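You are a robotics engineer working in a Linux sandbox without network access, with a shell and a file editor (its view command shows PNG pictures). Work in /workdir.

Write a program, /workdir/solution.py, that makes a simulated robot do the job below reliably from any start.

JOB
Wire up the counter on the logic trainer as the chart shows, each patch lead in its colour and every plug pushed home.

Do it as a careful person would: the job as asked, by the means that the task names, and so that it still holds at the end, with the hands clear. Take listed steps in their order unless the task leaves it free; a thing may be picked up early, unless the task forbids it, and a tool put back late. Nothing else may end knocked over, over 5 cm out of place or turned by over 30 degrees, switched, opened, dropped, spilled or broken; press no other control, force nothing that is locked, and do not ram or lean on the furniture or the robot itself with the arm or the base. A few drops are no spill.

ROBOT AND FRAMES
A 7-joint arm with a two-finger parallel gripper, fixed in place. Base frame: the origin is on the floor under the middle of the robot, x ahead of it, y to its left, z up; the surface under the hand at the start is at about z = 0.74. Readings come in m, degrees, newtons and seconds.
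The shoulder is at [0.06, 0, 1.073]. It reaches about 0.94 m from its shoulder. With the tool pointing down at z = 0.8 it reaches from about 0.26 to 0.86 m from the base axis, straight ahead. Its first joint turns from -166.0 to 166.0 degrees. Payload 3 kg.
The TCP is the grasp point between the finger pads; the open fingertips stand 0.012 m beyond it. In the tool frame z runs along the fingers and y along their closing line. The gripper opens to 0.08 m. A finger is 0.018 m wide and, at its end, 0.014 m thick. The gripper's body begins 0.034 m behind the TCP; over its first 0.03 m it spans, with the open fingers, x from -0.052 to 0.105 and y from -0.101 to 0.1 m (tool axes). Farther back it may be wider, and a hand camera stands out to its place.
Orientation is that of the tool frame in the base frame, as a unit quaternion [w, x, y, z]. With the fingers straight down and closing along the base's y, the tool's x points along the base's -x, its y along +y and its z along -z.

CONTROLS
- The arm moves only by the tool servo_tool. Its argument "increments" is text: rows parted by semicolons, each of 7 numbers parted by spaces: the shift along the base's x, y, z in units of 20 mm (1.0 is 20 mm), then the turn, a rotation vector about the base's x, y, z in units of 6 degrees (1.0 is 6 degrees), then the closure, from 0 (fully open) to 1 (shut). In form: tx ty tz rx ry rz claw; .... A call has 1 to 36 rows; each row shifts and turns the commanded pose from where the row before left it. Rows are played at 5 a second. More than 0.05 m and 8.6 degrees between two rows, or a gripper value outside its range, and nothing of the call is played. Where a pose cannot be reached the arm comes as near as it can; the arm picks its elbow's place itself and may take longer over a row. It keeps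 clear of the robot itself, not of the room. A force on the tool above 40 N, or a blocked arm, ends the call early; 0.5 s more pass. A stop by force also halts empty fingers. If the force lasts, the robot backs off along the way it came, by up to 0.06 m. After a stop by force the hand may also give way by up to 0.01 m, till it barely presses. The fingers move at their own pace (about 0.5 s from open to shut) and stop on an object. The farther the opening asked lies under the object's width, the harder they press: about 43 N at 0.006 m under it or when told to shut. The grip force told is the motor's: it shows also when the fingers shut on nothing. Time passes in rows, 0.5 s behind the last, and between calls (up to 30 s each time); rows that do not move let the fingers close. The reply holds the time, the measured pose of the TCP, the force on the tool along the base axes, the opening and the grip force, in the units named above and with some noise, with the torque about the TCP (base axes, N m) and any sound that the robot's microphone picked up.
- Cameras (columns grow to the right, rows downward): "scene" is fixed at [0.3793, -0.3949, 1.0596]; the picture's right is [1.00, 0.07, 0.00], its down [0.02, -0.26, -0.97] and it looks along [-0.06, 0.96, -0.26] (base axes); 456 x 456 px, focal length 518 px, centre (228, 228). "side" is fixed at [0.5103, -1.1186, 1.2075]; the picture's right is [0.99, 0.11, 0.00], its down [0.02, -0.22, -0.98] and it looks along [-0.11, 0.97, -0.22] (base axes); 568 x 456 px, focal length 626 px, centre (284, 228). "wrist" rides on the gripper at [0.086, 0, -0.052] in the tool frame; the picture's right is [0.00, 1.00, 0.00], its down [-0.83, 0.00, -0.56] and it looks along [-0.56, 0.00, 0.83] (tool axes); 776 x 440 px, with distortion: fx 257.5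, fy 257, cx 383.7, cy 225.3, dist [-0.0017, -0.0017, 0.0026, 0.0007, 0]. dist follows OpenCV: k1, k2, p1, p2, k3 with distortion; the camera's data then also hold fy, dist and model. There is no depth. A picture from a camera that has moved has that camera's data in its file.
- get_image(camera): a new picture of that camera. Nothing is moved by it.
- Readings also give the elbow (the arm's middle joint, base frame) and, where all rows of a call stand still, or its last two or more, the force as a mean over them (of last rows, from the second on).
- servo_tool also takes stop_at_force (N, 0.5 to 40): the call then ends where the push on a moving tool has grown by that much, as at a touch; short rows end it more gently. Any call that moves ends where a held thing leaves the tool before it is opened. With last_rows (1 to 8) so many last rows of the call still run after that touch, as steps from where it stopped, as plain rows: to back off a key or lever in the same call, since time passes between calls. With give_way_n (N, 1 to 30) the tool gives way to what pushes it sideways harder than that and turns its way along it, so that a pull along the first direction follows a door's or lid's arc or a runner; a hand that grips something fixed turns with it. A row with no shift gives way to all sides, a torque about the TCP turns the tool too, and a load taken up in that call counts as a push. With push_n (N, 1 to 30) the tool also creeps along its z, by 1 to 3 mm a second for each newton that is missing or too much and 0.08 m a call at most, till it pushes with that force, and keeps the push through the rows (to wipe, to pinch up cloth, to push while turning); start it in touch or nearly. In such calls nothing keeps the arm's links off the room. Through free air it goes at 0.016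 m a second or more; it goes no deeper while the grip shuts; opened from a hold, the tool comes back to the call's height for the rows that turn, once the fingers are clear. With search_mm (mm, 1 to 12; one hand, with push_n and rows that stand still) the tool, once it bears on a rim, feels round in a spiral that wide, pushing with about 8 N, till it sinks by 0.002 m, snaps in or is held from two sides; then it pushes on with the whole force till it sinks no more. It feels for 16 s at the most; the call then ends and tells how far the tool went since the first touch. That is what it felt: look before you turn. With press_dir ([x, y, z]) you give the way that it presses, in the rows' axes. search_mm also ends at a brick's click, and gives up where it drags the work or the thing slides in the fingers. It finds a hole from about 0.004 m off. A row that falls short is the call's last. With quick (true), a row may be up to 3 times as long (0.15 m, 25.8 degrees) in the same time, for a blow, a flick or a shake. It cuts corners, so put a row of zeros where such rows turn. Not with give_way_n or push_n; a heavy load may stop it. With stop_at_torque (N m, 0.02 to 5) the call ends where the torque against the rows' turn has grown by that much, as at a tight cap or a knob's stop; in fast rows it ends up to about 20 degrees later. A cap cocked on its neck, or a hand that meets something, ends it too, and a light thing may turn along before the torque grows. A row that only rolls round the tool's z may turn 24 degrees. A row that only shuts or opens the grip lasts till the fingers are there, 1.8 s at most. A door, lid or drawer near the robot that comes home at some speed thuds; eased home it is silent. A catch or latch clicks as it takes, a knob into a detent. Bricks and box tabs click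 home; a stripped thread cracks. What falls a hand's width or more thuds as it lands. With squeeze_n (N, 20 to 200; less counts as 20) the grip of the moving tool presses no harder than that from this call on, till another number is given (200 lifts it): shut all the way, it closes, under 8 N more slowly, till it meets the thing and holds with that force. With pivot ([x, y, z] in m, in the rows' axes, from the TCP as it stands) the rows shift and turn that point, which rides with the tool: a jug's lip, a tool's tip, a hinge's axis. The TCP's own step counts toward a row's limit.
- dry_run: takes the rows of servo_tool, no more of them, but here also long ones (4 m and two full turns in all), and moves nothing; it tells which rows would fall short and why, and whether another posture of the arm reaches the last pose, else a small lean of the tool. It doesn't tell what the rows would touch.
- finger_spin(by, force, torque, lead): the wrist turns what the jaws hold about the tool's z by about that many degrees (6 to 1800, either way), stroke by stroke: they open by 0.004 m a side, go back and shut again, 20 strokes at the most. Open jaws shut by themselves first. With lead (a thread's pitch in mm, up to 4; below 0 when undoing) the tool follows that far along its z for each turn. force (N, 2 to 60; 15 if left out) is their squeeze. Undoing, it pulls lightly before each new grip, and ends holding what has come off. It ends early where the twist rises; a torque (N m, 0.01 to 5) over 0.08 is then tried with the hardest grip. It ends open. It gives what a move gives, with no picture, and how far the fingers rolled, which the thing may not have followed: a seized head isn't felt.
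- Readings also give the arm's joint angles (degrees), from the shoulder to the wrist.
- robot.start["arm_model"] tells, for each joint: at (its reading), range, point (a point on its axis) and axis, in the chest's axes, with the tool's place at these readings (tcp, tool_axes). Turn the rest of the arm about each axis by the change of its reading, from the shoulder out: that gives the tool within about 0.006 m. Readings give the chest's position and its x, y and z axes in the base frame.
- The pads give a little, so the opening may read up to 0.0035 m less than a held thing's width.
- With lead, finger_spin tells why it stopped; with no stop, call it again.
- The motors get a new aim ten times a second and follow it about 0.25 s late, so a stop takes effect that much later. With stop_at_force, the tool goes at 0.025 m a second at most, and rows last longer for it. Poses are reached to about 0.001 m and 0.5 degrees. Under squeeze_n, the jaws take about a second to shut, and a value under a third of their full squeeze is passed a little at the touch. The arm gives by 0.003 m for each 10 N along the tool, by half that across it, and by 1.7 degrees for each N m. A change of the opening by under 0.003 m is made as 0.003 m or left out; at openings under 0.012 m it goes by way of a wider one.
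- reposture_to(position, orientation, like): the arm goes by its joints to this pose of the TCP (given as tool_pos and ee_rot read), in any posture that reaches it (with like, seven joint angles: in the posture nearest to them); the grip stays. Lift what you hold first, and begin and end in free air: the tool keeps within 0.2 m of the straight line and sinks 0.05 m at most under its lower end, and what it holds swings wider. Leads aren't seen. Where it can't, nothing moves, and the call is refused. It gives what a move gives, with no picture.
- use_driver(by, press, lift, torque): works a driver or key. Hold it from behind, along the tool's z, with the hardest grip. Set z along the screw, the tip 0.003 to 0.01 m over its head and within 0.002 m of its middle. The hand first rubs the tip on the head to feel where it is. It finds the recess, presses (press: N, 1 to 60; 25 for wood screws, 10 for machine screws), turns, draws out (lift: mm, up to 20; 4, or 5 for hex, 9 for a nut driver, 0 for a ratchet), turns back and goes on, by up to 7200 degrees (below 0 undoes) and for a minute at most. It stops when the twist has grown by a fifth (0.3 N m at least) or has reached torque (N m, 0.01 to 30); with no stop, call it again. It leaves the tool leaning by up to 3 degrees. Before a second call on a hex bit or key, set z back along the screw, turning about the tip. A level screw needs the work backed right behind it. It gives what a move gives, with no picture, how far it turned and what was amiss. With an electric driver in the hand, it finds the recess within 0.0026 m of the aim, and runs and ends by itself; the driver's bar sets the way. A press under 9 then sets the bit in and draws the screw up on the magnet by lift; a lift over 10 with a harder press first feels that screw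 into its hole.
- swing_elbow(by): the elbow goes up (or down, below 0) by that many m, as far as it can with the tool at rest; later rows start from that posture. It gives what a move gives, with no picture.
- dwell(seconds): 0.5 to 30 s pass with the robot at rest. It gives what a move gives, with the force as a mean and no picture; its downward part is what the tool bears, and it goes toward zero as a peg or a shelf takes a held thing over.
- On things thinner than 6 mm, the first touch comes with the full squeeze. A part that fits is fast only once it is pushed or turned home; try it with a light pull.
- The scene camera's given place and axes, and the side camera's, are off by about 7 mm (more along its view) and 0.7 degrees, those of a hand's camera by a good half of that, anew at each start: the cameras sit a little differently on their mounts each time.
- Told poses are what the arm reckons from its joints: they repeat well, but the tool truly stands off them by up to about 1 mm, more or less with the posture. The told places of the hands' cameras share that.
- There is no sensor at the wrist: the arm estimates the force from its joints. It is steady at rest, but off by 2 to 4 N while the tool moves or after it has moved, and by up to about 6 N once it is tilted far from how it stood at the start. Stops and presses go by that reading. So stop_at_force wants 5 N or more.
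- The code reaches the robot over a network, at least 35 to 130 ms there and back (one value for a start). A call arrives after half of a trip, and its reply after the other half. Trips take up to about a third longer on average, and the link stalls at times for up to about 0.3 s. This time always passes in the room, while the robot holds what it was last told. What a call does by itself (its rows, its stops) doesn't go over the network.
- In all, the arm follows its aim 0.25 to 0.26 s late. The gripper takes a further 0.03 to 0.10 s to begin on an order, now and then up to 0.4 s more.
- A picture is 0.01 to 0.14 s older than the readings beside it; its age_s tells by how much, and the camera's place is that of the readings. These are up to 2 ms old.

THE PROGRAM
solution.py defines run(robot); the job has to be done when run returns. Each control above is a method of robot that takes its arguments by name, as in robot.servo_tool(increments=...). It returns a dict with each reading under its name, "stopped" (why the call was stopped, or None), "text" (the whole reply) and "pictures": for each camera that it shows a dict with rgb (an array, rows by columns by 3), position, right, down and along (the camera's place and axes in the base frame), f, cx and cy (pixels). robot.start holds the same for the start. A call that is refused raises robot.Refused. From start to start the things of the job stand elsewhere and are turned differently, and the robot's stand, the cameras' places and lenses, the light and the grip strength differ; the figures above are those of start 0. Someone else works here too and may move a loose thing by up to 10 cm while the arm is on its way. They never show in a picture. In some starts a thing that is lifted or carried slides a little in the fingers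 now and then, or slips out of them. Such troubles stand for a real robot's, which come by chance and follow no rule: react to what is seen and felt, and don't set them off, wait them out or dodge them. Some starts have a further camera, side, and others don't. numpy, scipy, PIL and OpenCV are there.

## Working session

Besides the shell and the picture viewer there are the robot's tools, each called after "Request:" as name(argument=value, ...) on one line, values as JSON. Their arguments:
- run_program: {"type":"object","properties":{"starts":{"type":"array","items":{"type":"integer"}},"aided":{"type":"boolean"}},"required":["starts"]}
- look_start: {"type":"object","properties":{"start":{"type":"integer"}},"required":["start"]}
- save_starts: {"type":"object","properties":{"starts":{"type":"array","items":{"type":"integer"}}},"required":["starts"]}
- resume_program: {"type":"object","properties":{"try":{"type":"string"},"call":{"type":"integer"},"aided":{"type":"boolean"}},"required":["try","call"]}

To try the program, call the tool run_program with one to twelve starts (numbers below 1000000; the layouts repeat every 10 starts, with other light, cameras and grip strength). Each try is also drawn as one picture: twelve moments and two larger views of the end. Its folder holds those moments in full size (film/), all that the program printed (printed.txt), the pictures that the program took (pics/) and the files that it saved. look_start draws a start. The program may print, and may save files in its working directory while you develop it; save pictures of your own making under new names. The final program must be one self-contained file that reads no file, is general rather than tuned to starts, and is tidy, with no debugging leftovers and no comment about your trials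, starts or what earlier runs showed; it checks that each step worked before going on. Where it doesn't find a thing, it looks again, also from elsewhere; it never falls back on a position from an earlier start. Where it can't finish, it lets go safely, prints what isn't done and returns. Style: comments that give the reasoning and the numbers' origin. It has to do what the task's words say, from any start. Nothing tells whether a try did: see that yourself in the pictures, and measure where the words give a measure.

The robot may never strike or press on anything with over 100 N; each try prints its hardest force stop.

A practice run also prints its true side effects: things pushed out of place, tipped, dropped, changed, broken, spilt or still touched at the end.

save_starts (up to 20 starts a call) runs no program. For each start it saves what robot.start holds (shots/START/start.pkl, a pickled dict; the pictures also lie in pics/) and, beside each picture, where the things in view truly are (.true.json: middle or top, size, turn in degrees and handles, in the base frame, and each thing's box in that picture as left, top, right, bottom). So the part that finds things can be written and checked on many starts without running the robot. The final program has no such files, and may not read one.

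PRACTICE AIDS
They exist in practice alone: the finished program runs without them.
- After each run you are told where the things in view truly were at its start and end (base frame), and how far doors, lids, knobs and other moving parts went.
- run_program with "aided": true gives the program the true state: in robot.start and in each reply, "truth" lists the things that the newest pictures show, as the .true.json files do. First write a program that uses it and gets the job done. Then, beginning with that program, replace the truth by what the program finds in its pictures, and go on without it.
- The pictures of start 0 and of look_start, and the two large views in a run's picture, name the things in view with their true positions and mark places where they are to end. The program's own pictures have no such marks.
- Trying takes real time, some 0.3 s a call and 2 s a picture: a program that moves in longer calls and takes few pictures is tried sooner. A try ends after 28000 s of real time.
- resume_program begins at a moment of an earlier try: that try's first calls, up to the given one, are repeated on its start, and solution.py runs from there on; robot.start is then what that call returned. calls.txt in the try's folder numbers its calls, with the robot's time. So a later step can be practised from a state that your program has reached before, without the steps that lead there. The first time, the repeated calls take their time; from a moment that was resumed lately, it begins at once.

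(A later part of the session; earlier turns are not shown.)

```bash
cd /workdir; sed -n 321,640p src/f_job.py
```

```text
        arm.move(at_height(spot, min(free, default=LOW)), axes, 20, stop_at_force=6)
        arm.grip(26)
        self.hints[colour] = spot
        self.withdraw()

    def carry(self, goal, axes, anchor):
        """Takes the held plug across the panel. A first plug goes low, which draws its other end least
        towards the case. A second one goes in an arc over the first that keeps the cord nearly taut,
        so that it hangs clear of the fingers and does not wind round the other plugs."""
        places = np.linspace(self.arm.place, goal, 2)
        places[:, 2] = HIGH - 20
        if anchor:
            places = np.vstack([np.linspace(places[0], SOCKETS[anchor], 4), np.linspace(SOCKETS[anchor], goal, 4)[1:]])
            spans = np.linalg.norm(places[:, :2] - SOCKETS[anchor][:2], axis=1)
            places[:, 2] = np.maximum(HIGH, TOP + np.sqrt(np.maximum(180 ** 2 - spans ** 2, 0)))
        self.arm.follow([(places[0], self.arm.axes)] + [(place, axes) for place in [*places, goal]], 100, rest=1)

    def choose_lane(self, near):
        """The free lane that is nearest to a place."""
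        def cost(lane):
            edge, side = lane
            blocked = min(self.bench.room(edge - out * level(side) + height * UP, hand(side, lean), 11)
                          for out, height, lean in ((38, 9, -21), (18, 24, -18))) < 3
            return np.linalg.norm(edge - 40 * level(side) - near) + 1000 * blocked
        return min(LANES, key=cost)

    def swing_upright(self, colour, lane, along, swing):
        """Presses the pin against the case's wall so that the plug turns between the pads until it
        points nearly along the fingers."""
        arm, (edge, side) = self.arm, lane
        inward, length = level(side), TIP - along
        goal = edge - 48 * inward + LOW * UP
        if (ground(np.linspace(arm.place, goal, 12), 15) == 0).any():
            self.rise(HIGH)
            arm.move(at_height(goal, HIGH), hand(side), 120)
        arm.move(goal, hand(side), 120)
        self.check_hold()
        self.tag(colour, 'before')  #D
        view = self.bench.view(self.bench.look(tolerance=0))
        plug = fit_held(view, shades(view.rgb, self.bench.white), likeness(view.rgb, self.bench.white, colour),
                        arm.place, arm.axes, GRIP, along, [0.56, 0, 0.83], swing + np.arange(-20, 21, 2))
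        log('   seen', plug.fit, 'prior', swing, 'beta', swing_of(plug), 'c', plug.middle, 'lane', edge); inhand(arm, colour, 'before')  #D
        # The arc begins beyond the largest likely swing, since a lower pin just meets the wall later.
        # The pin has to point down by some 20 degrees, or the wall would push it back instead; the
        # hand leans for that, by 23 degrees at most, where the camera comes near the panel.
        swing, pinch = max(swing, swing_of(plug)) + 2, plug.at(along) * [1, 0, 1]
        lean = -np.clip(swing - 70, 0, 23)
        poses = []
        for share in np.linspace(0, 1, 18):
            slant, late = np.radians((swing + lean) * (1 - share)), max(0, 2 * share - 1)
            axes = hand(side, lean * (1 - late))
            tip = edge + inward * (1 - 3 * late ** 2) - 12 * UP
            poses.append((tip - length * (inward * np.sin(slant) - UP * np.cos(slant)) - axes @ pinch, axes))
        first, axes = poses[0]
        arm.follow([(at_height(first - 12 * inward, LOW - 10), axes), (first - 6 * inward, axes)], 90)
        if not arm.follow(poses, 30):
            arm.shift(30 * UP - 15 * inward)
            raise Trouble('the hand met something at the wall')
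        arm.grip(0, squeeze_n=200)
        self.check_hold()

    def shoot(self):
        """A view of the held plug, which also brings the frame up to date, with the tool's pose."""
        return self.bench.view(self.bench.look(tolerance=0)), self.arm.place, self.arm.axes

    def press_flat(self, colour, lane, force):
        """Presses the barrel flat against the wall, which leaves it straight within a degree or two.
        Gives a shot of it, and its middle in the tool's frame to about 2 mm."""
        arm, (edge, side) = self.arm, lane
        inward, axes = level(side), hand(side)
        # At a height of 16 the fingertips clear the panel, and the pin the table, by 4 mm. The barrel
        # turns at 5 N until it lies flat, and then not before 14 N.
        arm.follow([(edge - out * inward + height * UP, axes) for out, height in ((13, arm.place[2]), (15, 16), (11, 16))], 60)
        felt = not arm.shift(18 * inward, 2.6, stop_at_force=force)
        touch = arm.pose[0]
        arm.follow([(arm.place - 8 * inward, axes), (arm.place - 20 * inward + 60 * UP, axes)], 90, rest=1)
        self.check_hold()
        self.tag(colour, 'upright')  #D
        shot = self.shoot()       # the push may have slid the case
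        offset = np.clip((edge - arm.frame.from_base(touch)) @ inward - BARREL, -7, 4)
        middle = fit_nose([shot], np.array([offset, 0, 17 - offset]), UP)
        log('   flat', felt, middle, 'side', side); inhand(arm, colour, 'upright')  #D
        if not felt:
            raise Trouble('the plug did not meet the wall')
        return shot, middle

    def straighten(self, colour, lane):
        """Presses the plug flat and checks the result; gives what press_flat does, and the swing that is left.
        Things on the table can pass for the pin, so a swing counts only if a second view shows it too."""
        for force in (8, 10):
            shot, middle = self.press_flat(colour, lane, force)
            swing = pin_swing(shot, self.bench.white, middle)
            log('   swing', swing)  #D
            if abs(swing) > 4:
                self.arm.move(self.arm.place + 25 * self.arm.axes[:, 1] + 15 * UP, speed=80, rest=1)
                swing = np.median([0, swing, pin_swing(self.shoot(), self.bench.white, middle)])
                log('## swing', swing); inhand(self.arm, colour, 'upright')  #D
            if swing < 5:
                break
        # A weak grip lets the plug turn too far, a strong one too little. The hand makes up for that by
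        # leaning, but not so far forward that the camera would meet the plugs.
        return shot, middle, swing if abs(swing) > 4 and swing < 12 else 0.0

    def feel(self, place, axes):
        """Lowers the tool from 5 mm above a place till the pin bears; gives the height that it stops at."""
        arm = self.arm
        height = max(place[2] + 5, arm.place[2] + 3)
        arm.follow([(at_height(arm.place, height), axes), (at_height(place, height), axes)], 30, rest=1)
        arm.shift((place[2] - 10 - height) * UP, 8, stop_at_force=7)
        return arm.place[2]

    def insert(self, colour, socket, anchor, shot, middle, swing):
        """Pushes the upright plug home; if that fails, it is lifted out again and False is given."""
        arm, side = self.arm, self.sides(socket, -swing)[0]
        # From here on the plug's middle is in the plug's own axes, which stand upright as the hand leans.
        upright, axes, twist = hand(side), hand(side, -swing), turn([0, swing, 0])
        middle = (middle + FRONT * UP) @ twist - FRONT * UP
        aim = SOCKETS[socket] - upright @ (middle + TIP * UP)      # the tool's place when the tip is at the socket's mouth
        self.carry(aim + 14 * UP, axes, anchor)
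        self.check_hold()
        self.tag(colour, 'hover')  #D
        shots = [shot, self.shoot()]
        inhand(arm, colour, 'hover')  #D
        # A picture gives only the ray on which the plug lies. Touching the panel beside the socket, where
        # the fingers miss the neighbours, tells how far the plug stands out, and so its place on that ray.
        spots = sorted((aim + 7 * level(side + angle) for angle in (0, 180, 90, -90)),
                       key=lambda spot: -min(self.bench.room(spot, axes, 11), 6))
        floor = self.feel(spots[0] + 2 * UP, axes)
        if floor > aim[2] + 3.5:        # a cord under the pin would feel like that
            floor = min(floor, self.feel(spots[1] + 2 * UP, axes))
        guess = np.array([middle[0] - (floor - aim[2]), 0, floor - TIP])
        arm.move(at_height(arm.place, floor + 8), axes, 40, rest=1)
        self.check_hold()
        self.tag(colour, 'touch')  #D
        shots.append(self.shoot())
        middle = fit_nose([(view, place, tool @ twist) for view, place, tool in shots], guess, np.array([1.0, 0, 0]))
        mouth = locate_ring(shots[1][0], SOCKETS[socket], 2.0)
        aim = (SOCKETS[socket] if mouth is None else mouth) - upright @ (middle + TIP * UP)
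        log('   touch', middle, 'side', side, 'ring', None if mouth is None else mouth - SOCKETS[socket])  #D
        heard = len(arm.heard)
        # The mouth takes a pin that is 2 mm off, and it sinks by a millimetre or more where it does.
        for off in ((0, 0), (2.5, 0), (-2.5, 0), (5, 0), (-5, 0), (0, 2.5), (0, -2.5)):
            depth = floor - self.feel(aim + upright[:, :2] @ off, axes)
            log('   felt', off, 'depth', depth, 'hand', (arm.place - aim) @ upright)  #D
            if depth > 1.2 and self.push(floor, heard):
                break
            floor -= 0.2        # each touch pushes the plug back that far in the fingers
        self.tag(colour, 'in'); self.bench.look(); inhand(arm, colour, 'in ' + arm.heard[heard:])  #D
        pressed = arm.place[2]
        self.ease_off()
        self.ease_off()
        log('   sprang', arm.place[2] - pressed, arm.force)  #D
        # A plug that is home stays there within 0.6 mm; one that springs back has cord under its barrel.
        if 'snap' not in arm.heard[heard:] or (arm.place[2] > pressed + 1.2 and self.pull()):
            arm.shift(30 * UP, 50)
            self.rise(HIGH)
            return False
        self.bench.filled[socket] = colour
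        arm.grip(18)
        if not self.withdraw() and 'pop' not in arm.heard[heard:]:
            self.regrip(socket, self.press_again)
        scene_(arm, colour, 'up')  #D
        return True

    def ease_off(self):
        """Takes the strain out of the arm, which gives by 0.4 mm for each newton."""
        self.arm.shift(UP * np.clip(0.4 * self.arm.force[2], 0, 14), 40)

    def push(self, floor, heard):
        """Pushes ever harder until the plug snaps home, rocking it in case it is wedged. Gives False
        if the first, light push shows that the pin is not in the socket."""
        arm = self.arm
        for force, rock in ((12, 0), (24, 0), (29, 0), (29, 3.5), (29, -7)):
            if rock:
                self.ease_off()
                arm.shift(rock * arm.axes[:, 0], 10)
            arm.play(STILL * 7, push_n=force, give_way_n=2 if force < 20 else 3, press_dir=[0, 0, -1])
            depth = floor - arm.place[2]
            log('   pushed', force, rock, arm.heard[heard:], 'depth', depth, 'F', arm.force @ arm.axes)  #D
            if depth < 4:
                self.ease_off()
                return False
            if 'snap' not in arm.heard[heard:] and force > 25 and depth > 9:
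                arm.shift(-4 * UP, 8)       # 9 N more than can be asked for
            if 'snap' in arm.heard[heard:] or arm.place[2] < 21:      # lower, the fingers would reach the button
                break
        return True

    def let_go(self, colour, anchor, yard):
        """Puts down whatever is held in its yard, and lifts the hand. An upright plug is leant so
        that it falls with its pin away from its cord."""
        arm = self.arm
        if arm.opening == 0 and arm.width > 1.2:
            if anchor:      # 205 mm from its socket the cord lies straight but slack
                heading = azimuth(yard.mean(0) - SOCKETS[anchor])
                spot = self.bench.keep_off(SOCKETS[anchor] + 205 * level(heading), front=50, wall=95)
                self.carry(at_height(spot, HIGH), hand(heading), anchor)
            else:
                heading, spot = azimuth(yard[1] - yard[0]), yard[1]
                with contextlib.suppress(Trouble):
                    self.lay(colour, yard)
            self.put_down(colour, spot, hand(heading, 30))
            scene_(arm, colour, 'put')  #D
        else:
            arm.grip(max(arm.opening, 18))
            self.withdraw()

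    def take(self, colour, anchor, yard):
        """Picks up a plug. Where that fails twice, the whole lead is laid out afresh and None is given."""
        for _ in range(2):
            try:
                return self.pick(colour)
            except Trouble as trouble:
                print(f'{colour} lead: {trouble}')
                log('## TROUBLE', colour, trouble)  #D
                self.let_go(colour, anchor, yard)
        try:
            if not anchor:
                self.pinch_cord(colour, 150)
                self.draw_out(colour, yard)
            elif self.regrip(anchor, self.pull):
                del self.bench.filled[anchor]
                self.draw_out(colour, yard)
            else:       # pinched near its plug, the cord has the same reach as with the plug in the hand
                self.pinch_cord(colour, 40)
                self.let_go(colour, anchor, yard)
        except Trouble as trouble:
            print(f'{colour} lead: {trouble}')
            log('## TROUBLE', colour, trouble)  #D
            self.let_go(colour, anchor, yard)
        return None

    def set_aside(self, colour):
        """Moves a loose lead to the front of the case, out of the left yard."""
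        log('## =====', colour, 'aside', 0)  #D
        yard = self.yard(SPARE_YARD)
        if self.take(colour, None, yard):
            self.let_go(colour, None, yard)

    def plug_in(self, colour, socket, anchor):
        """One try at putting a loose plug into a socket; the lead's other end is in anchor, or loose."""
        yard = self.yard(FRONT_YARD if (anchor or socket).isdigit() else LEFT_YARD)
        grasp = self.take(colour, anchor, yard)
        if not grasp:
            return
        try:
            if not anchor:
                self.lay(colour, yard)
            lane = self.choose_lane(SOCKETS[anchor] if anchor else yard[0] + 200 * unit(yard[1] - yard[0]))
            self.swing_upright(colour, lane, *grasp)
            if not self.insert(colour, socket, anchor, *self.straighten(colour, lane)):
                raise Trouble('it does not go home')
        except Trouble as trouble:
            print(f'{colour} plug for {socket}: {trouble}')
            log('## TROUBLE', colour, socket, trouble)  #D
            self.let_go(colour, anchor, yard)

    def wire(self, colour, sockets):
        """Plugs in those ends of a lead that are still loose."""
        for attempt in range(10):
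            empty = [socket for socket in sockets if socket not in self.bench.filled]
            if not empty:
                return
            log('## =====', colour, empty[0], attempt)  #D
            heard = len(self.arm.heard)
            self.plug_in(colour, empty[0], next((socket for socket in sockets if socket not in empty), None))
            if 'pop' in self.arm.heard[heard:]:
                self.check_sockets()

    def check_sockets(self):
        """Strikes off each socket whose ring shows again: its plug has been pulled out."""
        self.tag('', 'check')  #D
        scene = self.look_from([(-110, -70, 150), (0, -30, 150), (110, -70, 150)])
        for socket in list(self.bench.filled):
            if any(locate_ring(view, SOCKETS[socket], 2.0) is not None for view in scene.views):
                log('## EMPTY', socket)  #D
                self.hints[self.bench.filled.pop(socket)] = None

    def undone(self):
        return [lead for lead in LEADS if not all(socket in self.bench.filled for socket in lead[1:])]


def run(robot):
    robot = Spy(robot)  #D
    try:
        job = Job(robot)
    except Trouble as trouble:
        print(f'Not done: no lead is wired, as {trouble}.')
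        return
    for first_pass in (True, False):
        for colour, *sockets in job.undone():
            if first_pass and colour == 'red':
                job.set_aside('black')
            job.wire(colour, sockets)
        job.check_sockets()
    for colour, first, second in job.undone():
        print(f'Not done: the {colour} lead from {first} to {second}.')
    log('## END', len(job.bench.filled))  #D
```

```bash
cd /workdir; cat src/a_base.py; cat src/e_bench.py
```

```text
import contextlib
import itertools

import cv2
import numpy as np
from scipy.optimize import least_squares
from scipy.spatial.transform import Rotation
from scipy.stats import theilslopes

# Lengths are in mm and angles in degrees. Once the trainer is found, all places are in its frame:
# origin in the middle of the panel, x to the right, y towards the chart, z up from the panel's face.
UP = np.array([0.0, 0.0, 1.0])

# The trainer, measured in calibrated pictures of its panel.
SOCKETS = {'SLOW': (-112, 45), 'FAST': (-112, 12), 'OUT': (-112, -55), 'CLK': (-58, 45),
           'CLEAR': (-58, -19), 'CARRY': (-58, -55), 'Q1': (-14, 45), 'Q2': (-14, 12),
           'Q4': (-14, -21), 'Q8': (-14, -55), '8': (32, -55), '4': (61, -55), '2': (90, -55),
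           '1': (119, -55)}
SOCKETS = {name: np.array([x, y, 0.0]) for name, (x, y) in SOCKETS.items()}
BUTTON = np.array([-112.0, -35.0, 0.0])
HALF = np.array([140.0, 85.0])      # half the case's length and depth
TABLE = -34.0                       # the table top lies the case's height under the panel
PANEL_HEIGHT = 740 - TABLE          # base frame, to within a few mm
SHOULDER = np.array([60.0, 0.0, 0.0])   # foot of the first joint's axis, base frame


class Trouble(Exception):
    """A step did not work; the caller looks again and starts the step over."""


def unit(v):
    return v / np.maximum(np.linalg.norm(v, axis=-1, keepdims=True), 1e-9)


def azimuth(v):
    return np.degrees(np.arctan2(v[1], v[0]))


def wrap(angle):
    return (angle + 180) % 360 - 180


def level(angle):
    """The level unit vector of that azimuth."""
    return np.array([np.cos(np.radians(angle)), np.sin(np.radians(angle)), 0.0])


def turn(vector):
    """The rotation matrix of a rotation vector in degrees."""
    return Rotation.from_rotvec(vector, degrees=True).as_matrix()


def hand(side, lean=0.0):
    """Axes of a hand that points down, with its camera (+x) at the azimuth side. A positive lean
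    swings the fingers towards that azimuth, which lifts the camera."""
    x = level(side)
    y = np.cross(-UP, x)
    return turn(y * lean) @ np.column_stack([x, y, -UP])


def side_and_tilt(axes):
    """Splits the hand's axes into the azimuth of its camera and a tilt (a rotation vector)."""
    pivot = np.cross(-UP, axes[:, 2])
    tilt = unit(pivot) * np.degrees(np.arctan2(np.linalg.norm(pivot), -axes[2, 2]))
    return azimuth(turn(-tilt) @ axes[:, 0]), tilt


class Frame:
    """A level frame, given by its origin and its yaw in the base frame."""

    def __init__(self, origin=(0, 0, 0), yaw=0.0):
        self.origin, self.yaw, self.axes = np.array(origin, float), yaw, turn(UP * yaw)

    def to_base(self, points):
        return self.origin + points @ self.axes.T

    def from_base(self, points):
        return (points - self.origin) @ self.axes


class Arm:
    """Moves the tool, and tells its readings, in a frame of choice."""

    def __init__(self, robot):
        self.robot, self.frame = robot, Frame()
        self.opening, self.heard = 80.0, ''
        self.note(robot.start)
        camera = View(robot.start['pictures']['wrist'])
        self.camera = ((camera.place - self.place) @ self.axes, camera.axes @ self.axes)    # in the tool's frame

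    def note(self, reading):
        w, x, y, z = reading['ee_rot']
        self.reading = reading
        self.pose = (np.array(reading['tool_pos']) * 1000, Rotation.from_quat([x, y, z, w]).as_matrix())
        self.heard += str(reading.get('heard') or '')

    def picture(self):
        """A new wrist picture. The arm settles by a millimetre after a call, so its pose is taken
        anew from the camera's."""
        picture = self.robot.get_image(camera='wrist')['pictures']['wrist']
        camera = View(picture)
        axes = camera.axes.T @ self.camera[1]
        self.pose = (camera.place - axes @ self.camera[0], axes)
        return picture

    @property
    def place(self):
        return self.frame.from_base(self.pose[0])

    @property
    def axes(self):
        return self.frame.axes.T @ self.pose[1]

    @property
    def force(self):
        return np.array(self.reading['ft_force']) @ self.frame.axes

    @property
    def width(self):
        return self.reading['width'] * 1000

    def bearing(self, place):
        """Azimuth of a place as seen from the shoulder, base frame."""
        return azimuth(self.frame.to_base(place) - SHOULDER)

    def wrist_angle(self, place, side, near=-45.0):
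        """The last joint's angle with the elbow straight up. Its range is -209..119, so of the
        equal angles the one nearest to -45 is best; the elbow's swing bridges the 32 degree gap."""
        return near + wrap(self.bearing(place) - (side + self.frame.yaw + 180) - near)

    def play(self, steps, **options):
        """Plays (shift, rotation vector) steps; tells whether they all ran."""
        rows = [' '.join(f'{v:.4f}' for v in (*(self.frame.axes @ shift / 20),
                                              *(self.frame.axes @ spin / 6), 1 - self.opening / 80))
                for shift, spin in steps]
        for first in range(0, len(rows), 36):
            self.note(self.robot.servo_tool(increments=';'.join(rows[first:first + 36]), **options))
            if self.reading['stopped']:
                return False
        return True

    def follow(self, poses, speed=150.0, ease=1, rest=0, **options):
        """Goes through (place, axes) poses in straight lines, rolling the way the wrist allows.
        Each shift is spread over ease rows, and rest rows of standing still come last."""
        place, axes = self.place, self.axes
        side, tilt = side_and_tilt(axes)
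        wrist = self.wrist_angle(place, side, self.reading['joint angles'][6])
        shifts, spins = [], []
        for goal, goal_axes in poses:
            goal_side, goal_tilt = side_and_tilt(goal_axes)
            small = abs(wrap(goal_side - side)) < 20
            goal_wrist = self.wrist_angle(goal, goal_side, wrist if small else -45.0)
            roll = wrap(self.bearing(goal) - self.bearing(place)) - (goal_wrist - wrist)
            # A row lasts 0.2 s and may turn by 8.6 degrees.
            count = int(max(np.linalg.norm(goal - place) / (0.2 * speed),
                            np.hypot(roll, np.linalg.norm(goal_tilt - tilt)) / 8)) + 1
            for share in np.arange(1, count + 1) / count:
                then = turn(tilt + (goal_tilt - tilt) * share) @ hand(side + roll * share)
                shifts.append((goal - place) / count)
                spins.append(Rotation.from_matrix(then @ axes.T).as_rotvec(degrees=True))
                axes = then
            place, side, tilt, wrist = goal, goal_side, goal_tilt, goal_wrist
        shifts = np.transpose([np.convolve(column, [1 / ease] * ease + [0] * rest) for column in np.transpose(shifts)])
        return self.play(itertools.zip_longest(shifts, spins, fillvalue=np.zeros(3)), **options)

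    def move(self, place, axes=None, speed=150.0, **options):
        return self.follow([(np.array(place, float), self.axes if axes is None else axes)], speed, **options)

    def shift(self, by, speed=100.0, **options):
        """Shifts the commanded pose, which under a load lies ahead of the measured one."""
        count = int(np.linalg.norm(by) / (0.2 * speed)) + 1
        return self.play([(np.array(by) / count, np.zeros(3))] * count, **options)

    def grip(self, opening, **options):
        self.opening = opening
        self.shift(np.zeros(3), **options)

    def reposture(self, place, axes):
        """Goes to a pose with the elbow straight up; rolling the tool in rows lets it wander."""
        x, y, z, w = Rotation.from_matrix(self.frame.axes @ axes).as_quat()
        like = [self.bearing(place), 10, 0, 120, 0, 50, self.wrist_angle(place, side_and_tilt(axes)[0])]
        try:
            self.note(self.robot.reposture_to(position=(self.frame.to_base(place) / 1000).tolist(),
                                              orientation=[w, x, y, z], like=[float(a) for a in like]))
        except self.robot.Refused:
            self.move(place, axes)


class View:
    """A picture with its camera's pose in a frame. The mount is the camera's error on the hand:
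    a shift and a rotation vector in the camera's own axes."""

    def __init__(self, picture, frame=Frame(), mount=np.zeros(6)):
        self.picture, self.rgb = picture, picture['rgb']
        left, _, right = np.linalg.svd([picture['right'], picture['down'], picture['along']])
        told = left @ right
        self.place = frame.from_base(np.array(picture['position']) * 1000 + mount[:3] @ told)
        self.axes = turn(mount[3:]) @ told @ frame.axes
        self.focal = np.array([picture['f'], picture.get('fy', picture['f'])])
        self.centre = np.array([picture['cx'], picture['cy']])
        self.dist = np.array(picture.get('dist', np.zeros(5)), float)

    def project(self, points):
        seen = (points - self.place) @ self.axes.T
        flat = np.clip(seen[..., :2] / np.maximum(seen[..., 2:], 1e-3), -3, 3)
        x, y = flat[..., 0], flat[..., 1]
        k1, k2, p1, p2, _ = self.dist
        r2 = x * x + y * y
        gain = 1 + k1 * r2 + k2 * r2 * r2
        return np.stack([x * gain + 2 * p1 * x * y + p2 * (r2 + 2 * x * x),
                         y * gain + 2 * p2 * x * y + p1 * (r2 + 2 * y * y)], -1) * self.focal + self.centre

    def sample(self, image, points):
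        """The image's values at a (rows, columns, 3) array of points; zero outside the picture."""
        return cv2.remap(image, self.project(points).astype(np.float32), None, cv2.INTER_LINEAR)


def grid(middle, count, step):
    """Level square grid of points, count steps to each side; x runs along the rows."""
    ticks = np.arange(-count, count + 1) * step
    return middle + np.stack([*np.meshgrid(ticks, ticks), np.zeros((len(ticks), len(ticks)))], -1)


def ring_scores(view, middle, count, step):
    """How well a socket's printed ring (6.2 mm in radius) fits at each point of a level grid."""
    margin = int(9 / step)
    radius = np.linalg.norm(grid(np.zeros(3), margin, step), axis=-1)
    ring = -np.exp(-((radius - 6.2) / 1.2) ** 2).astype(np.float32)
    mask = ((radius > 3.6) & (radius < 8.8)).astype(np.float32)
    plan = view.sample(view.rgb.mean(2, dtype=np.float32), grid(middle, count + margin, step))
    scores = cv2.matchTemplate(plan, ring, cv2.TM_CCOEFF_NORMED, mask=mask)
    return np.where(np.abs(scores) <= 1, scores, 0)


def locate_ring(view, near, reach):
    """The middle of the socket ring within reach of a place, or None."""
    step = 0.25
    count = int(reach / step)
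    scores = ring_scores(view, near, count, step)
    row, column = np.unravel_index(scores.argmax(), scores.shape)
    if scores[row, column] < 0.7 or not (0 < row < 2 * count and 0 < column < 2 * count):
        return None
    peak = [(a - c) / (2 * (a + c - 2 * b) - 1e-9) for a, b, c in
            (scores[row, column - 1:column + 2], scores[row - 1:row + 2, column])]
    return near + step * np.array([column - count + peak[0], row - count + peak[1], 0])


def spot_trainer(view):
    """Searches a picture for the pattern of the sockets; gives its mean fit and the panel's frame."""
    reach, rim = 400, 135          # mm searched to each side; the farthest socket from the middle
    size = 2 * reach + 1
    pattern = np.array(list(SOCKETS.values()))
    best = (0.0, Frame())
    # The camera may sit 15 mm off along its view, which makes the panel seem higher or lower.
    for height in PANEL_HEIGHT + np.array([-15, 0, 15]):
        middle = np.r_[view.place[:2] + view.axes[2, :2] * 250, height]
        scores = cv2.dilate(np.maximum(ring_scores(view, middle, reach + rim, 1.0), 0) ** 2, np.ones((5, 5)))
        for yaw in np.arange(0, 360, 1.5):
            corners = np.round(pattern @ turn(UP * yaw).T).astype(int)[:, :2] + rim
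            fits = sum(scores[y:y + size, x:x + size] for x, y in corners) / len(pattern)
            row, column = np.unravel_index(fits.argmax(), fits.shape)
            if fits[row, column] > best[0]:
                best = (fits[row, column], Frame(middle + [column - reach, row - reach, 0], wrap(yaw)))
    return best


def adjust(pictures, frame, mount, reaches):
    """Fits the panel's frame and the camera's mount to the socket rings in the pictures."""
    for reach in reaches:
        sightings = []
        for picture in pictures:
            view = View(picture, frame, mount)
            pairs = [(socket, locate_ring(view, socket, reach)) for socket in SOCKETS.values()]
            pairs = np.array([pair for pair in pairs if pair[1] is not None])
            if len(pairs):
                sightings.append((picture, pairs[:, 0], view.project(pairs[:, 1])))
        if sum(len(sockets) for _, sockets, _ in sightings) < 5 * len(pictures):
            raise Trouble('too few sockets are seen')

        def errors(x):
            # Weak pulls on the mount and on the panel's height keep them sane while there are few views.
            pulls = np.r_[x[4:] * [.1, .1, .05, .5, .5, .5], 0.2 * (x[2] - PANEL_HEIGHT)]
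            return np.concatenate([(View(picture, Frame(x[:3], x[3]), x[4:]).project(sockets) - pixels).ravel()
                                   for picture, sockets, pixels in sightings] + [pulls])

        x = least_squares(errors, np.r_[frame.origin, frame.yaw, mount], loss='soft_l1', f_scale=0.5).x
        frame, mount = Frame(x[:3], x[3]), x[4:]
    return frame, mount


def hand_points(opening):
    """Points on the parts of the hand that come near things, in the tool's frame. The sizes are
    those given for the gripper; the camera is a 36 mm cube on a stalk."""
    def box(xs, ys, zs):
        return np.stack(np.meshgrid(*(np.linspace(a, b, int(abs(b - a) / 8) + 2) for a, b in (xs, ys, zs))), -1).reshape(-1, 3)

    half = opening / 2
    finger = np.vstack([box((-9, 9), (half, half + 14), (-12, 12)), box((-9, 9), (half + 5, half + 20), (-34, -20))])
    rest = np.vstack([box((-25, 25), (-100, 100), (-34, -42)), box((-52, -25), (-15, 15), (-45, -60)),
                      box((25, 70), (-10, 10), (-45, -53)), box((70, 106), (-18, 18), (-39, -75))])
    return np.vstack([finger, finger * [1, -1, 1]]), rest


def ink(view):
    """How much darker each pixel is than its surroundings: the print on the panel stands out."""
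    grey = cv2.cvtColor(view.rgb, cv2.COLOR_RGB2GRAY)
    return np.clip(np.log((cv2.medianBlur(grey, 21) + 6.0) / (grey + 6.0)), 0, 0.5).astype(np.float32)


class Bench:
    """What is known of the trainer and its surroundings, and the looks that keep it up to date."""

    def __init__(self, arm):
        self.arm = arm
        self.mount, pictures = find_trainer(arm)
        self.filled = {}        # socket: colour of the plug that is home in it
        views = [View(picture, arm.frame, self.mount) for picture in pictures]
        self.white = np.median(views[0].sample(views[0].rgb, grid(np.zeros(3), 20, 4.0)).reshape(-1, 3), 0)
        self.edges = {name: self.find_edge(views[0], level(outward), near, span) for name, outward, near, span in
                      (('chart', 90, 105, 120), ('wall', 180, 250, 170), ('front', -90, 110, 300))}
        # The panel's print, taken while no lead covers it, later tells whether the trainer has slid.
        self.spots = grid(np.zeros(3), 136, 1.0)[55:-55]
        seen = np.array([in_sight(view, self.spots) for view in views])
        self.print = (seen * [view.sample(ink(view), self.spots) for view in views]).sum(0) / np.maximum(seen.sum(0), 1)

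    def find_edge(self, view, outward, near, span):
        """The line where the green mat ends in one direction, as a point and a normal in the base frame."""
        across = np.cross(UP, outward)
        offsets, depths = np.arange(-span, span, 4.0), np.arange(near, near + 400.0)
        points = TABLE * UP + np.multiply.outer(depths, outward)[:, None] + np.multiply.outer(offsets, across)
        green = shades(view.rgb, self.white)[..., :2] @ np.float32(unit(np.array(TINTS['green'])))
        # The mat is green by 0.21. A stretch of 25 mm without it is more than a lead lying there.
        mat = view.sample(green, points) > 0.1
        beyond = np.lib.stride_tricks.sliding_window_view(mat, 25, axis=0).sum(-1) == 0
        slope, depth, _, _ = theilslopes(depths[beyond.argmax(0)], offsets, method='joint')
        frame = self.arm.frame
        return frame.to_base(depth * outward), frame.axes @ unit(outward - slope * across)

    def inside(self, edge, points):
        """How far points lie on the mat's side of an edge."""
        point, normal = self.edges[edge]
        return (point - self.arm.frame.to_base(points)) @ normal

    def keep_off(self, points, **margins):
        """Points moved until they are inside the named edges by these margins."""
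        for edge, margin in margins.items():
            lack = np.maximum(margin - self.inside(edge, points), 0)
            points = points - np.multiply.outer(lack, self.edges[edge][1] @ self.arm.frame.axes)
        return points

    def clearance(self, points):
        """Least distance of points from the case, the room's wall, the chart, the button and the plugs in place."""
        x, y, z = points.T
        beyond = np.abs(points - TABLE * UP) - np.r_[HALF, -TABLE]
        # The chart leans back by 20 degrees; 8 mm allow for the error of an edge.
        gaps = [np.linalg.norm(np.maximum(beyond, 0), axis=1) + np.minimum(beyond.max(1), 0),
                self.inside('wall', points) - 8,
                np.maximum((self.inside('chart', points) - 8) * 0.94 + (z - TABLE) * 0.34, np.abs(x) - 330)]
        for foot, height in [(BUTTON, 6)] + [(SOCKETS[name], TOP + 4) for name in self.filled]:
            gaps.append(np.hypot(np.hypot(x - foot[0], y - foot[1]), np.maximum(z - height, 0)) - BARREL)
        return np.min(gaps)

    def room(self, place, axes, opening):
        """The hand's least clearance as it comes down to a pose; the fingers may go 2 mm nearer."""
        fingers, rest = (place + points @ axes.T for points in hand_points(opening))
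        if rest[:, 2].min() < TABLE + 3:
            return 0.0
        return min(min(self.clearance(fingers + up * UP) + 2, self.clearance(rest + up * UP)) for up in (0, 15, 35))

    def match(self, picture, frame):
        """Fits the print to a picture, starting from a frame: (fit, the better frame, how far off it was)."""
        view = View(picture, frame, self.mount)
        seen = in_sight(view, self.spots)
        if seen.mean() < np.linalg.norm(view.place) / 1300:     # from afar, a strip of the print fits anywhere
            return None, frame, 0.0
        dark = ink(view)
        printed = seen & (self.print > 0.08)
        some = np.linspace(0, printed.sum() - 1, 1200).astype(int)
        spots, weights = self.spots[printed][some], self.print[printed][some]
        middle = spots.mean(0)

        def score(x, spread):
            angle, arms = np.radians(x[:, 2])[:, None, None], spots - middle
            moved = middle + arms * np.cos(angle) + np.cross(UP, arms) * np.sin(angle) + x[:, None] * [1, 1, 0]
            return view.sample(cv2.GaussianBlur(dark, (0, 0), (spread - 1) ** 2 + 0.5), moved) @ weights / (weights @ weights)

        x, fit = search(score, [0, 0, 0], [2.5, 2.5, 1.0], 9, 120)
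        yaw = x[2] if abs(x[2]) > 0.6 else 0.0      # less is within the error of one view
        origin = middle + x * [1, 1, 0] - turn(UP * yaw) @ middle
        return fit, Frame(frame.to_base(origin), frame.yaw + yaw), np.hypot(*x[:2]) + 3 * abs(yaw)

    def search_widely(self, picture):
        """A rough frame for a trainer that has moved by up to 130 mm and 45 degrees."""
        frame = self.arm.frame
        view = View(picture, frame, self.mount)
        points = grid(np.zeros(3), 145, 2.0)
        plan = view.sample(cv2.GaussianBlur(ink(view), (0, 0), 1.5), points)
        plan = (plan - cv2.blur(plan, (9, 9))) * in_sight(view, points)
        pattern = np.pad(cv2.blur(np.float32(self.print), (3, 3))[::2, ::2], ((40, 39), (12, 12)))
        best = (0.0, frame)
        for yaw in np.arange(-45, 45.1, 1.5):
            turned = cv2.warpAffine(pattern, cv2.getRotationMatrix2D((80, 80.5), -yaw, 1), (161, 161))
            _, score, _, (column, row) = cv2.minMaxLoc(cv2.matchTemplate(np.float32(plan), turned, cv2.TM_CCORR))
            if score > best[0]:
                best = (score, Frame(frame.to_base(2.0 * np.array([column - 65, row - 65, 0])), frame.yaw + yaw))
        return best[1]

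    def look(self, tolerance=3.0):
        """Takes a picture, and moves the frame along if the trainer is off by more than tolerance mm."""
        picture = self.arm.picture()
        fit, frame, off = self.match(picture, self.arm.frame)
        if fit is not None and fit < 0.5:       # a true match fits by 0.55 to 1.1, a false one by under 0.35
            (fit, frame, _), off = self.match(picture, self.search_widely(picture)), np.inf
        if fit is not None and fit > 0.5 and off > tolerance:
            log('## trainer slid' if off > 3 else '   track', self.arm.frame.from_base(frame.origin), frame.yaw - self.arm.frame.yaw, fit)  #D
            self.arm.frame = frame
        elif fit is not None and fit <= 0.5: log('## lost', fit)  #D
        return picture

    def view(self, picture):
        return View(picture, self.arm.frame, self.mount)
```

```bash
cd /workdir; cat src/b_cal.py src/c_see.py src/d_fit.py src/x_dbg.py
```

```text
def calibrate(arm):
    """From above a roughly known panel, sets the arm's frame on it; gives the camera's mount and the pictures."""
    arm.reposture(np.array([0, -60, 280]), hand(-90, 20))
    pictures = [arm.picture()]
    fit, frame = spot_trainer(View(pictures[0]))
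    if fit < 0.3:       # from here the panel fits by over 0.5, and anything else by under 0.2
        raise Trouble('the trainer is not found')
    arm.frame, mount = adjust(pictures, frame, np.zeros(6), (10, 5))
    # Rolling the hand tells the camera's sideways error from the panel's place; leaning it and
    # changing the height tell the rest. Each view's fit foretells the rings of the next.
    for place, side, lean in (((0, -50, 110), -90, 25), ((20, 10, 90), -130, 0),
                              ((-40, -10, 90), 0, 0), ((0, -80, 100), 90, 0)):
        arm.move(place, hand(side, lean))
        pictures.append(arm.picture())
        arm.frame, mount = adjust(pictures, arm.frame, mount, (13,))
    arm.frame, mount = adjust(pictures, arm.frame, mount, (5, 2.5))
    return mount, pictures


def find_trainer(arm):
    """Looks round till a few sockets are glimpsed and the calibration above them works; gives its result."""
    picture, first = arm.robot.start['pictures']['wrist'], arm.bearing(arm.place)
    for swing in (None, 0, -30, 30, -60, 60):
        if swing is not None:
            arm.frame = Frame()
            arm.move(np.r_[arm.place[:2], max(arm.place[2], 1000)])
            arm.reposture(SHOULDER + 450 * level(first + swing) + 1080 * UP, hand(first + swing + 180, 10))
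            picture = arm.picture()
        fit, arm.frame = spot_trainer(View(picture))
        # The panel faces the robot.
        if fit > 0.12 and abs(wrap(arm.frame.yaw + 90 - azimuth(arm.frame.origin - SHOULDER))) < 75:
            with contextlib.suppress(Trouble):
                return calibrate(arm)
    raise Trouble('the trainer is not found')


# Log colour ratios (red / green, blue / green) of the leads against the panel's white.
TINTS = {'red': (1.0, -0.1), 'yellow': (0.22, -0.95), 'green': (-0.53, -0.44), 'blue': (-0.43, 0.59)}
NEUTRAL = np.array([0.03, -0.02])


def ramp(value, low, high):
    return np.clip((value - low) / (high - low), 0, 1)


def shades(rgb, white):
    """For each pixel its two log colour ratios and its log brightness, against the panel's white."""
    smooth = (cv2.GaussianBlur(rgb.astype(np.float32), (0, 0), 0.7) + 6) / np.float32(white + 6)
    return np.log(np.dstack([smooth[..., ::2] / smooth[..., 1:2], smooth.mean(2)]))


def likeness(rgb, white, colour):
    """For each pixel, from 0 to 1, how much it looks like a lead of that colour."""
    shade = shades(rgb, white)
    tint, light = shade[..., :2], shade[..., 2]
    if colour in TINTS:
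        hue = unit(np.array(TINTS[colour]))
        along, across = tint @ hue, np.abs(tint @ [hue[1], -hue[0]])
        # The mat has the green lead's hue at 0.21, and blur spreads a bright colour over its ground;
        # this ramp puts the outline where a barrel has its true width.
        like = ramp(along, 0.37, 0.83 * (hue @ TINTS[colour])) * ramp(across / np.maximum(along, 0.1), 0.6, 0.35)
    else:
        like = ramp(np.linalg.norm(cv2.GaussianBlur(tint, (0, 0), 0.7) - NEUTRAL, axis=2), 0.19, 0.07)
        if colour == 'white':       # judged against its surroundings, as the hand's shadow halves the light
            around = np.log((cv2.medianBlur(rgb, 75) + 6.0).mean(2) / (white + 6).mean())
            like *= ramp(light - around, 0.03, 0.45)
        else:
            like *= ramp(light, -0.15, -0.7)
    return like.astype(np.float32)


# A plug along its axis, from its middle, measured in close pictures: the pin (radius 1.8) ends at
# 24.5, the barrel spans -14..10, and a cone tapers from there to the cord (radius 1.7) at -24.
TIP, FRONT, BACK, TAIL, BARREL = 24.5, 10.0, -14.0, -24.0, 5.8
TOP = FRONT - TAIL      # the height at which the cord leaves a plug that is home
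# Marks on its outline: place along the axis, distance from it, and the face that bounds it there
# (0 the side, 1 and -1 the barrel's ends, 2 the tip).
BODY = np.array([(s, side * r, face) for side in (1, -1) for s, r, face in
                 [(s, BARREL, 0) for s in np.linspace(-12.5, 8.5, 7)]
                 + [(-17, 3.7, 0), (-20, 3.1, 0), (-23, 2.6, 0), (-27, 1.7, 0), (-31, 1.7, 0)]
                 + [(FRONT, r, 1) for r in (2.8, 3.5, 4.2, 4.9)] + [(BACK, r, -1) for r in (4.6, 5.1)]])
PIN = np.array([(s, r, 0) for s in (18.5, 20.5, 22.5) for r in (-1.7, 1.7)] + [(TIP, r, 2) for r in (-0.5, 0, 0.5)])
NOSE = np.array([(s, side * r, face) for side in (1, -1) for s, r, face in
                 [(s, BARREL, 0) for s in (-2, 1, 4, 7)] + [(FRONT, r, 1) for r in np.arange(2, 5.1, 0.5)]])
CORD, STEP = 265.0, 5.0     # the cord between its plugs, and the steps in which it is traced
FINGER_ROW = 300        # the fingers cover the wrist picture from about row 310 down


def ground(points, margin=0.0):
    """The height of the panel or of the table under these points."""
    return np.where((np.abs(points[..., :2]) < HALF + margin).all(-1), 0, TABLE)


def in_sight(view, points):
    """Whether points are in the picture, above the fingers and not behind the trainer's case."""
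    pixels = view.project(points)
    inside = ((pixels > 5) & (pixels < [view.rgb.shape[1] - 5, FINGER_ROW])).all(-1)
    ray = view.place - points
    at_panel = points + ray * (np.maximum(-points[..., 2:], 0) / ray[..., 2:])
    return inside & ~((points[..., 2] < 0) & (np.abs(at_panel[..., :2]) < HALF).all(-1))


def outline(view, marks, middles, axes, spread):
    """For each pose of a plug: places a little inside and outside of these marks on its outline as
    the camera sees it, and whether the barrel leaves them in sight."""
    middles, axes = middles[:, None], axes[:, None]
    s, r, face = marks.T[:, :, None]
    ray = middles + s * axes - view.place
    across = unit(np.cross(axes, ray))
    upward = np.cross(axes, across)                 # from the axis towards the camera
    lengthwise = np.cross(unit(ray), across)
    cos = (unit(ray) * axes).sum(-1, keepdims=True)
    sin = np.sqrt(1 - cos ** 2)
    rim = np.sqrt(BARREL ** 2 - r ** 2)
    points = middles + s * axes + r * across + (np.abs(face) == 1) * face * np.sign(cos) * rim * upward
    points += (face == 2) * 2 * (lengthwise - axes)     # the tip is half a ball
    normals = unit(np.where(face == 0, r * across, face * rim * lengthwise + np.abs(cos) * r * across))
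    step = normals * spread * (0.5 + 0.7 * np.linalg.norm(ray, axis=-1, keepdims=True) / view.focal[0])
    clear = (s >= BACK) | ((BACK - s) * sin > rim * np.abs(cos) + 0.5)
    return points - step, points + step, points - 0.7 * np.abs(r) * normals, clear[..., 0]


def plug_scores(views, likes, middles, axes, spread):
    """How well loose plugs at these poses fit the pictures, from 0 to 1."""
    total, count = 0.0, 0.0
    for view, like in zip(views, likes):
        inside, outside, core, weight = outline(view, BODY, middles, axes, spread)
        contrast = 0.7 * view.sample(like, inside) + 0.3 * view.sample(like, core) - view.sample(like, outside)
        # A cord can pass for one side of a barrel but not for both, so the weaker side counts most.
        left, right = np.split(contrast, 2, axis=1)
        both = 0.7 * np.minimum(left, right) + 0.3 * np.maximum(left, right)
        seen = in_sight(view, middles)
        fit = (np.tile(both, 2) * weight).sum(1) / weight.shape[1]
        total, count = total + seen * np.sqrt(np.maximum(fit, 0) + 0.01), count + seen
    # It takes two pictures to fix a place, and a loose plug rests on the table or on the panel.
    ends = middles[:, None] + axes[:, None] * np.array([TIP, FRONT, BACK])[:, None]
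    lowest = ends[..., 2] - np.linalg.norm(axes[:, :2], axis=1)[:, None] * [2, BARREL, BARREL]
    gap = (lowest - ground(ends)).min(1)
    return (total / np.maximum(count, 2)) ** 2 * (1 - 0.3 * ramp(gap, 3, 30)) * (1 - ramp(-gap, 1, 10))


def search(score, start, scatter, rounds, count=200):
    """Finds a maximum by drawing samples ever closer round the best ones; score also gets the
    outline's spread in pixels, which narrows as the samples do."""
    random = np.random.default_rng(0)
    mean, shape = np.array(start, float), np.diag(np.square(scatter))
    for spread in np.geomspace(2.5, 1.3, rounds):
        samples = random.multivariate_normal(mean, shape, count, method='cholesky')
        best = samples[np.argsort(score(samples, spread))[-count // 10:]]
        shape = 0.3 * shape + 0.7 * (best - mean).T @ (best - mean) / len(best)
        mean = best.mean(0)
    return mean, score(mean[None], spread)[0]


class Plug:
    """A plug's middle, the direction of its pin and how well that fits the pictures."""

    def __init__(self, middle, axis, fit=0.0):
        self.middle, self.axis, self.fit = middle, unit(axis), fit

    def at(self, along):
        return self.middle + np.multiply.outer(along, self.axis)


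def fit_plug(views, likes, guess, reach=3.0):
    """Refines a guess that is right to about reach mm and 15 degrees."""
    basis = np.linalg.svd(guess.axis[None])[2][1:]
    x, fit = search(lambda x, spread: plug_scores(views, likes, x[:, :3], unit(guess.axis + x[:, 3:] @ basis), spread),
                    [*guess.middle, 0, 0], [reach, reach, reach, 0.25, 0.25], 14)
    return Plug(x[:3], guess.axis + x[3:] @ basis, fit)


def agreement(views, likes, points):
    """How much the pictures agree on a colour at a grid of points: the least of two or more."""
    seen = np.array([in_sight(view, points) for view in views])
    colour = np.array([view.sample(like, points) for view, like in zip(views, likes)])
    return np.where(seen, colour, 1).min(0) * (seen.sum(0) >= 2) * (points[..., 2] > ground(points))


def find_plugs(views, likes, middle, reach):
    """All plugs of one colour within reach of a place, the best fitting first."""
    step = 2.0
    disc = cv2.getStructuringElement(cv2.MORPH_ELLIPSE, (5, 5)).astype(np.float32)
    seeds = []
    # A barrel is where all views show the colour over a disc wider than a cord.
    for height in np.arange(TABLE + BARREL, 25, 8):
        points = grid(np.r_[middle[:2], height], int(reach / step), step)
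        common = agreement(views, likes, points).astype(np.float32)
        thick = cv2.filter2D(common, -1, disc / disc.sum()) - 0.7 * cv2.blur(common, (15, 15))
        peaks = (thick > 0.15) & (thick == cv2.dilate(thick, np.ones((7, 7))))
        seeds += zip(thick[peaks], points[peaks])
    directions = np.array([level(a) * np.cos(dip) - UP * np.sin(dip) for dip in np.radians([0, 25, 50, 80])
                           for a in np.arange(0, 360, 15)])
    guesses = []
    for _, seed in sorted(seeds, key=lambda seed: -seed[0])[:40]:
        axes = np.tile(directions, (3, 1))
        middles = seed + axes * np.repeat([-4, 2, 8], len(directions))[:, None]
        scores = plug_scores(views, likes, middles, axes, 2.5)
        for way in (1, -1):     # a barrel looks much alike from both ends, so both ways are tried
            best = np.argmax(scores - (way * axes @ axes[scores.argmax()] < 0))
            guesses.append(Plug(middles[best], axes[best], scores[best]))
    fitted, tried = [], []
    for guess in sorted(guesses, key=lambda plug: -plug.fit):
        if len(tried) < 12 and not any(np.linalg.norm(guess.middle - other.middle) < 12
                                       and guess.axis @ other.axis > 0.7 for other in tried):
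            tried.append(guess)
            fitted.append(fit_plug(views, likes, guess))
    plugs = []
    for plug in sorted(fitted, key=lambda plug: -plug.fit):
        if all(np.linalg.norm(plug.at(np.linspace(-20, 15, 8))[:, None] - other.at(np.linspace(-20, 15, 8)), axis=2).min(1).mean() > 9
               for other in plugs):
            plugs.append(plug)
    return plugs


def swing_of(plug):
    """How far a held plug's pin is swung from the fingers' direction towards the camera."""
    return np.degrees(np.arctan2(plug.axis[0], plug.axis[2]))


def fit_held(view, shade, like, place, axes, anchor, along, slide, swings):
    """The plug between the fingers, in the tool's frame. One picture does not tell its distance, so
    the plug's point at along is taken to lie on a line: through anchor, in the direction slide."""
    shift, aside, swing = (v.ravel() for v in np.meshgrid(np.arange(-9, 9.1, 0.5), [-0.7, 0, 0.7], swings))
    directions = np.column_stack([np.sin(np.radians(swing)), 0 * swing, np.cos(np.radians(swing))])
    middles = anchor + np.outer(shift, slide) + np.outer(aside, [0, 1, 0]) - along * directions
    features = np.dstack([shade * np.float32([2, 2, 1]), like])
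    scores = -0.05 * (shift / 9) ** 2
    # The hand shades the plug and the pin is bare metal, so any change of shade counts as an edge.
    for marks, by_colour in ((BODY[BODY[:, 0] > TAIL], 0.4), (PIN, 0.0)):
        inside, outside, _, clear = outline(view, marks, place + middles @ axes.T, directions @ axes.T, 0.9)
        change = view.sample(features, inside) - view.sample(features, outside)
        edge = (1 - by_colour) * np.tanh(np.linalg.norm(change[..., :3], axis=2) / 0.35) + by_colour * change[..., 3]
        scores = scores + (edge * clear * np.where(marks[:, 2] > 0, 2, 1)).sum(1) / 52
    best = scores.argmax()
    return Plug(middles[best], directions[best], scores[best])


def fit_nose(shots, guess, slide):
    """An upright plug's middle in the tool's frame: a guess, moved sideways and in the direction slide
    till the front of the barrel fits all shots (view, the tool's place, its axes). The ground
    differs between the shots, so its edges drop out, and the fit repeats to 0.2 mm."""
    shift, aside = (v.ravel() for v in np.meshgrid(np.arange(-6, 6, 0.1), np.arange(-1.8, 1.9, 0.15)))
    middles = guess * [1, 0, 1] + np.outer(shift, slide) + np.outer(aside, [0, 1, 0])
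    scores = 0.0
    for view, place, axes in shots:
        inside, outside, _, _ = outline(view, NOSE, place + middles @ axes.T, np.tile(axes[:, 2], (len(shift), 1)), 0.9)
        image = cv2.GaussianBlur(view.rgb.astype(np.float32), (0, 0), 0.8)
        scores += np.sqrt(np.linalg.norm(view.sample(image, inside) - view.sample(image, outside), axis=2)).mean(1)
    return middles[scores.argmax()]


def pin_swing(shot, white, middle):
    """How far a nearly upright plug's pin is swung towards the camera, to about 2 degrees. The barrel
    hides the pin's root, and what shows of the pin grows by 0.2 mm for each degree."""
    view, place, axes = shot
    rim = place + axes @ (middle + [BARREL, 0, FRONT])
    ray = unit(rim - view.place)
    onward = unit(axes[:, 2] - ray * (ray @ axes[:, 2]))
    lengths, asides = np.arange(1, 14, 0.25), np.r_[-4:-2.9:0.5, 3:4.1:0.5, -1.5:1.6:0.5]
    points = rim + lengths[:, None, None] * onward + np.outer(asides, axes[:, 1])
    strip = view.sample(shades(view.rgb, white), points) * [2, 2, 1]
    # The pin reaches as far as the strip's middle differs from the ground on both sides.
    left, right, pin = np.split(strip, [3, 6], axis=1)
    change = np.min([np.linalg.norm(pin - side.mean(1, keepdims=True), axis=2) for side in (left, right)], 0).mean(1)
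    noise = np.percentile(change, 25)
    shown = lengths[np.cumsum(ramp(change, noise, max(np.median(change[:7]), noise + 0.02)) - 0.45).argmax()]
    swings = np.arange(-25, 26)
    angles = np.arccos(ray @ axes[:, 2]) + np.radians(swings)
    # The tip is a ball of 1.8 mm, and its last millimetre is too faint to show.
    return np.interp(shown + 1, (TIP - FRONT - 1.8) * np.sin(angles) + 1.8 - BARREL * np.cos(angles), swings)


def trace_cord(views, likes, start, direction, length):
    """Follows a cord from a plug's tail for as long as it is seen: points that are STEP apart.
    Of all ways on, the 150 that best keep to the colour in every picture are kept at each step."""
    window = np.ones((13, 13), np.uint8)        # wider than a cord, so that broad patches drop out
    lines = [cv2.GaussianBlur(like - 0.7 * cv2.morphologyEx(like, cv2.MORPH_OPEN, window), (0, 0), 1.0) for like in likes]
    random = np.random.default_rng(0)
    paths = (start + random.normal(0, 1.2, (150, 3)))[:, None]
    ways, totals = np.tile(direction, (150, 1)), np.zeros(150)
    best = (0.0, paths[0])
    for _ in range(int(length / STEP)):
        onward = unit(ways[:, None] + random.normal(0, 0.3, (len(ways), 24, 3)))
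        points = paths[:, -1:] + STEP * onward
        sunk = np.maximum(ground(points, 4) + 1.5 - points[..., 2], 0)      # 4 mm keep it off the case's dark wall
        seen = np.array([in_sight(view, points) for view in views])
        colour = np.array([view.sample(line, points) for view, line in zip(views, lines)])
        fit = (seen * np.sqrt(np.clip(colour, 0, 1))).sum(0) / np.maximum(seen.sum(0), 2)
        gains = fit ** 2 - 0.3 - 0.6 * (1 - (onward * ways[:, None]).sum(-1)) - 0.3 * sunk
        scores = (totals[:, None] + gains).ravel()
        order = np.argsort(-scores)
        _, firsts = np.unique(np.round(points.reshape(-1, 3)[order] / 1.5), axis=0, return_index=True)
        keep = order[np.sort(firsts)[:150]]
        paths = np.concatenate([paths[keep // 24], points.reshape(-1, 1, 3)[keep]], 1)
        ways, totals = onward.reshape(-1, 3)[keep], scores[keep]
        if totals[0] > best[0]:
            best = (totals[0], paths[0])
    return best[1]

import time, pickle
_log=open('log.txt','w',buffering=1)
def log(*a): _log.write(' '.join(str(np.round(x,1).tolist() if isinstance(x,np.ndarray) else (round(float(x),2) if isinstance(x,(float,np.floating)) else x)) for x in a)+'\n')
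_SKIP=('text','truth','pictures','time_s','tool_pos','ee_rot','ft_force','torque','width','grasp_force','joint angles','elbow','chest position','chest axes',"joints allow a turn about the tool's z of",'mean force','stops so far')
class Spy:
    def __init__(s,r): s.r=r; s.start=r.start; s.Refused=r.Refused; s.arm=None; s.tag=('',''); s.truth=[]; s.n=0; s.pics=[]; s.t0=time.time()
    def __getattr__(s,name):
        f=getattr(s.r,name)
        def call(**kw):
            s.n+=1; o=f(**kw); s.truth=o.get('truth',s.truth)
            if name=='get_image' and s.arm:
                p=o['pictures'][kw['camera']]
                s.pics.append(dict(n=s.n,tag=s.tag,cam=kw['camera'],position=list(p['position']),truth=[t for t in o.get('truth',[]) if 'plug' in t['name']],frame=(s.arm.frame.origin,s.arm.frame.yaw),place=s.arm.place,axes=s.arm.axes,width=s.arm.width))
                pickle.dump(s.pics,open('pics.pkl','wb'))
            if 'tool_pos' in o and s.arm:
                old=s.arm.reading,s.arm.pose,s.arm.heard; s.arm.note(o); sd,tl=side_and_tilt(s.arm.axes)
                log(' ',s.n,name[:4],o['time_s'],s.arm.place,round(sd),round(np.linalg.norm(tl)),'F',s.arm.force,'w',s.arm.width,'q',np.round(o['joint angles']).astype(int).tolist(),f'{time.time()-s.t0:.0f}s',{k:v for k,v in kw.items() if k not in('increments','position','orientation','like')} or '',{k:str(v)[:150] for k,v in o.items() if k not in _SKIP and v} or '')
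                s.arm.reading,s.arm.pose,s.arm.heard=old
            return o
        return call
def true_plugs(arm,col):
    out=[]
    for t in arm.robot.truth:
        if t['name']==col+' patch plug':
            y,ti=np.radians(t['yaw']),np.radians(t.get('tilt',0))
            out.append((arm.frame.from_base(np.array(t['centre'])*1000),np.array([np.sin(y)*np.sin(ti),-np.cos(y)*np.sin(ti),-np.cos(ti)])@arm.frame.axes))
    return out
def inhand(a,col,tag=''):
    ps=true_plugs(a,col)
    if not ps: log('##',tag,'not seen'); return
    c,d=min(ps,key=lambda q:np.linalg.norm(q[0]-a.place))
    cl=a.axes.T@(c-a.place); dl=a.axes.T@d
    log('##',tag,'c',cl,'tilt',round(np.degrees(np.arccos(np.clip(dl[2],-1,1)))),'|',[(np.round(c).astype(int).tolist(),round(azimuth(d)),round(np.degrees(np.arcsin(-d[2])))) for c,d in ps])
    return cl,dl
def scene_(a,col,tag):
    a.robot.tag=(col,tag); a.robot.get_image(camera='scene'); inhand(a,col,tag)
```

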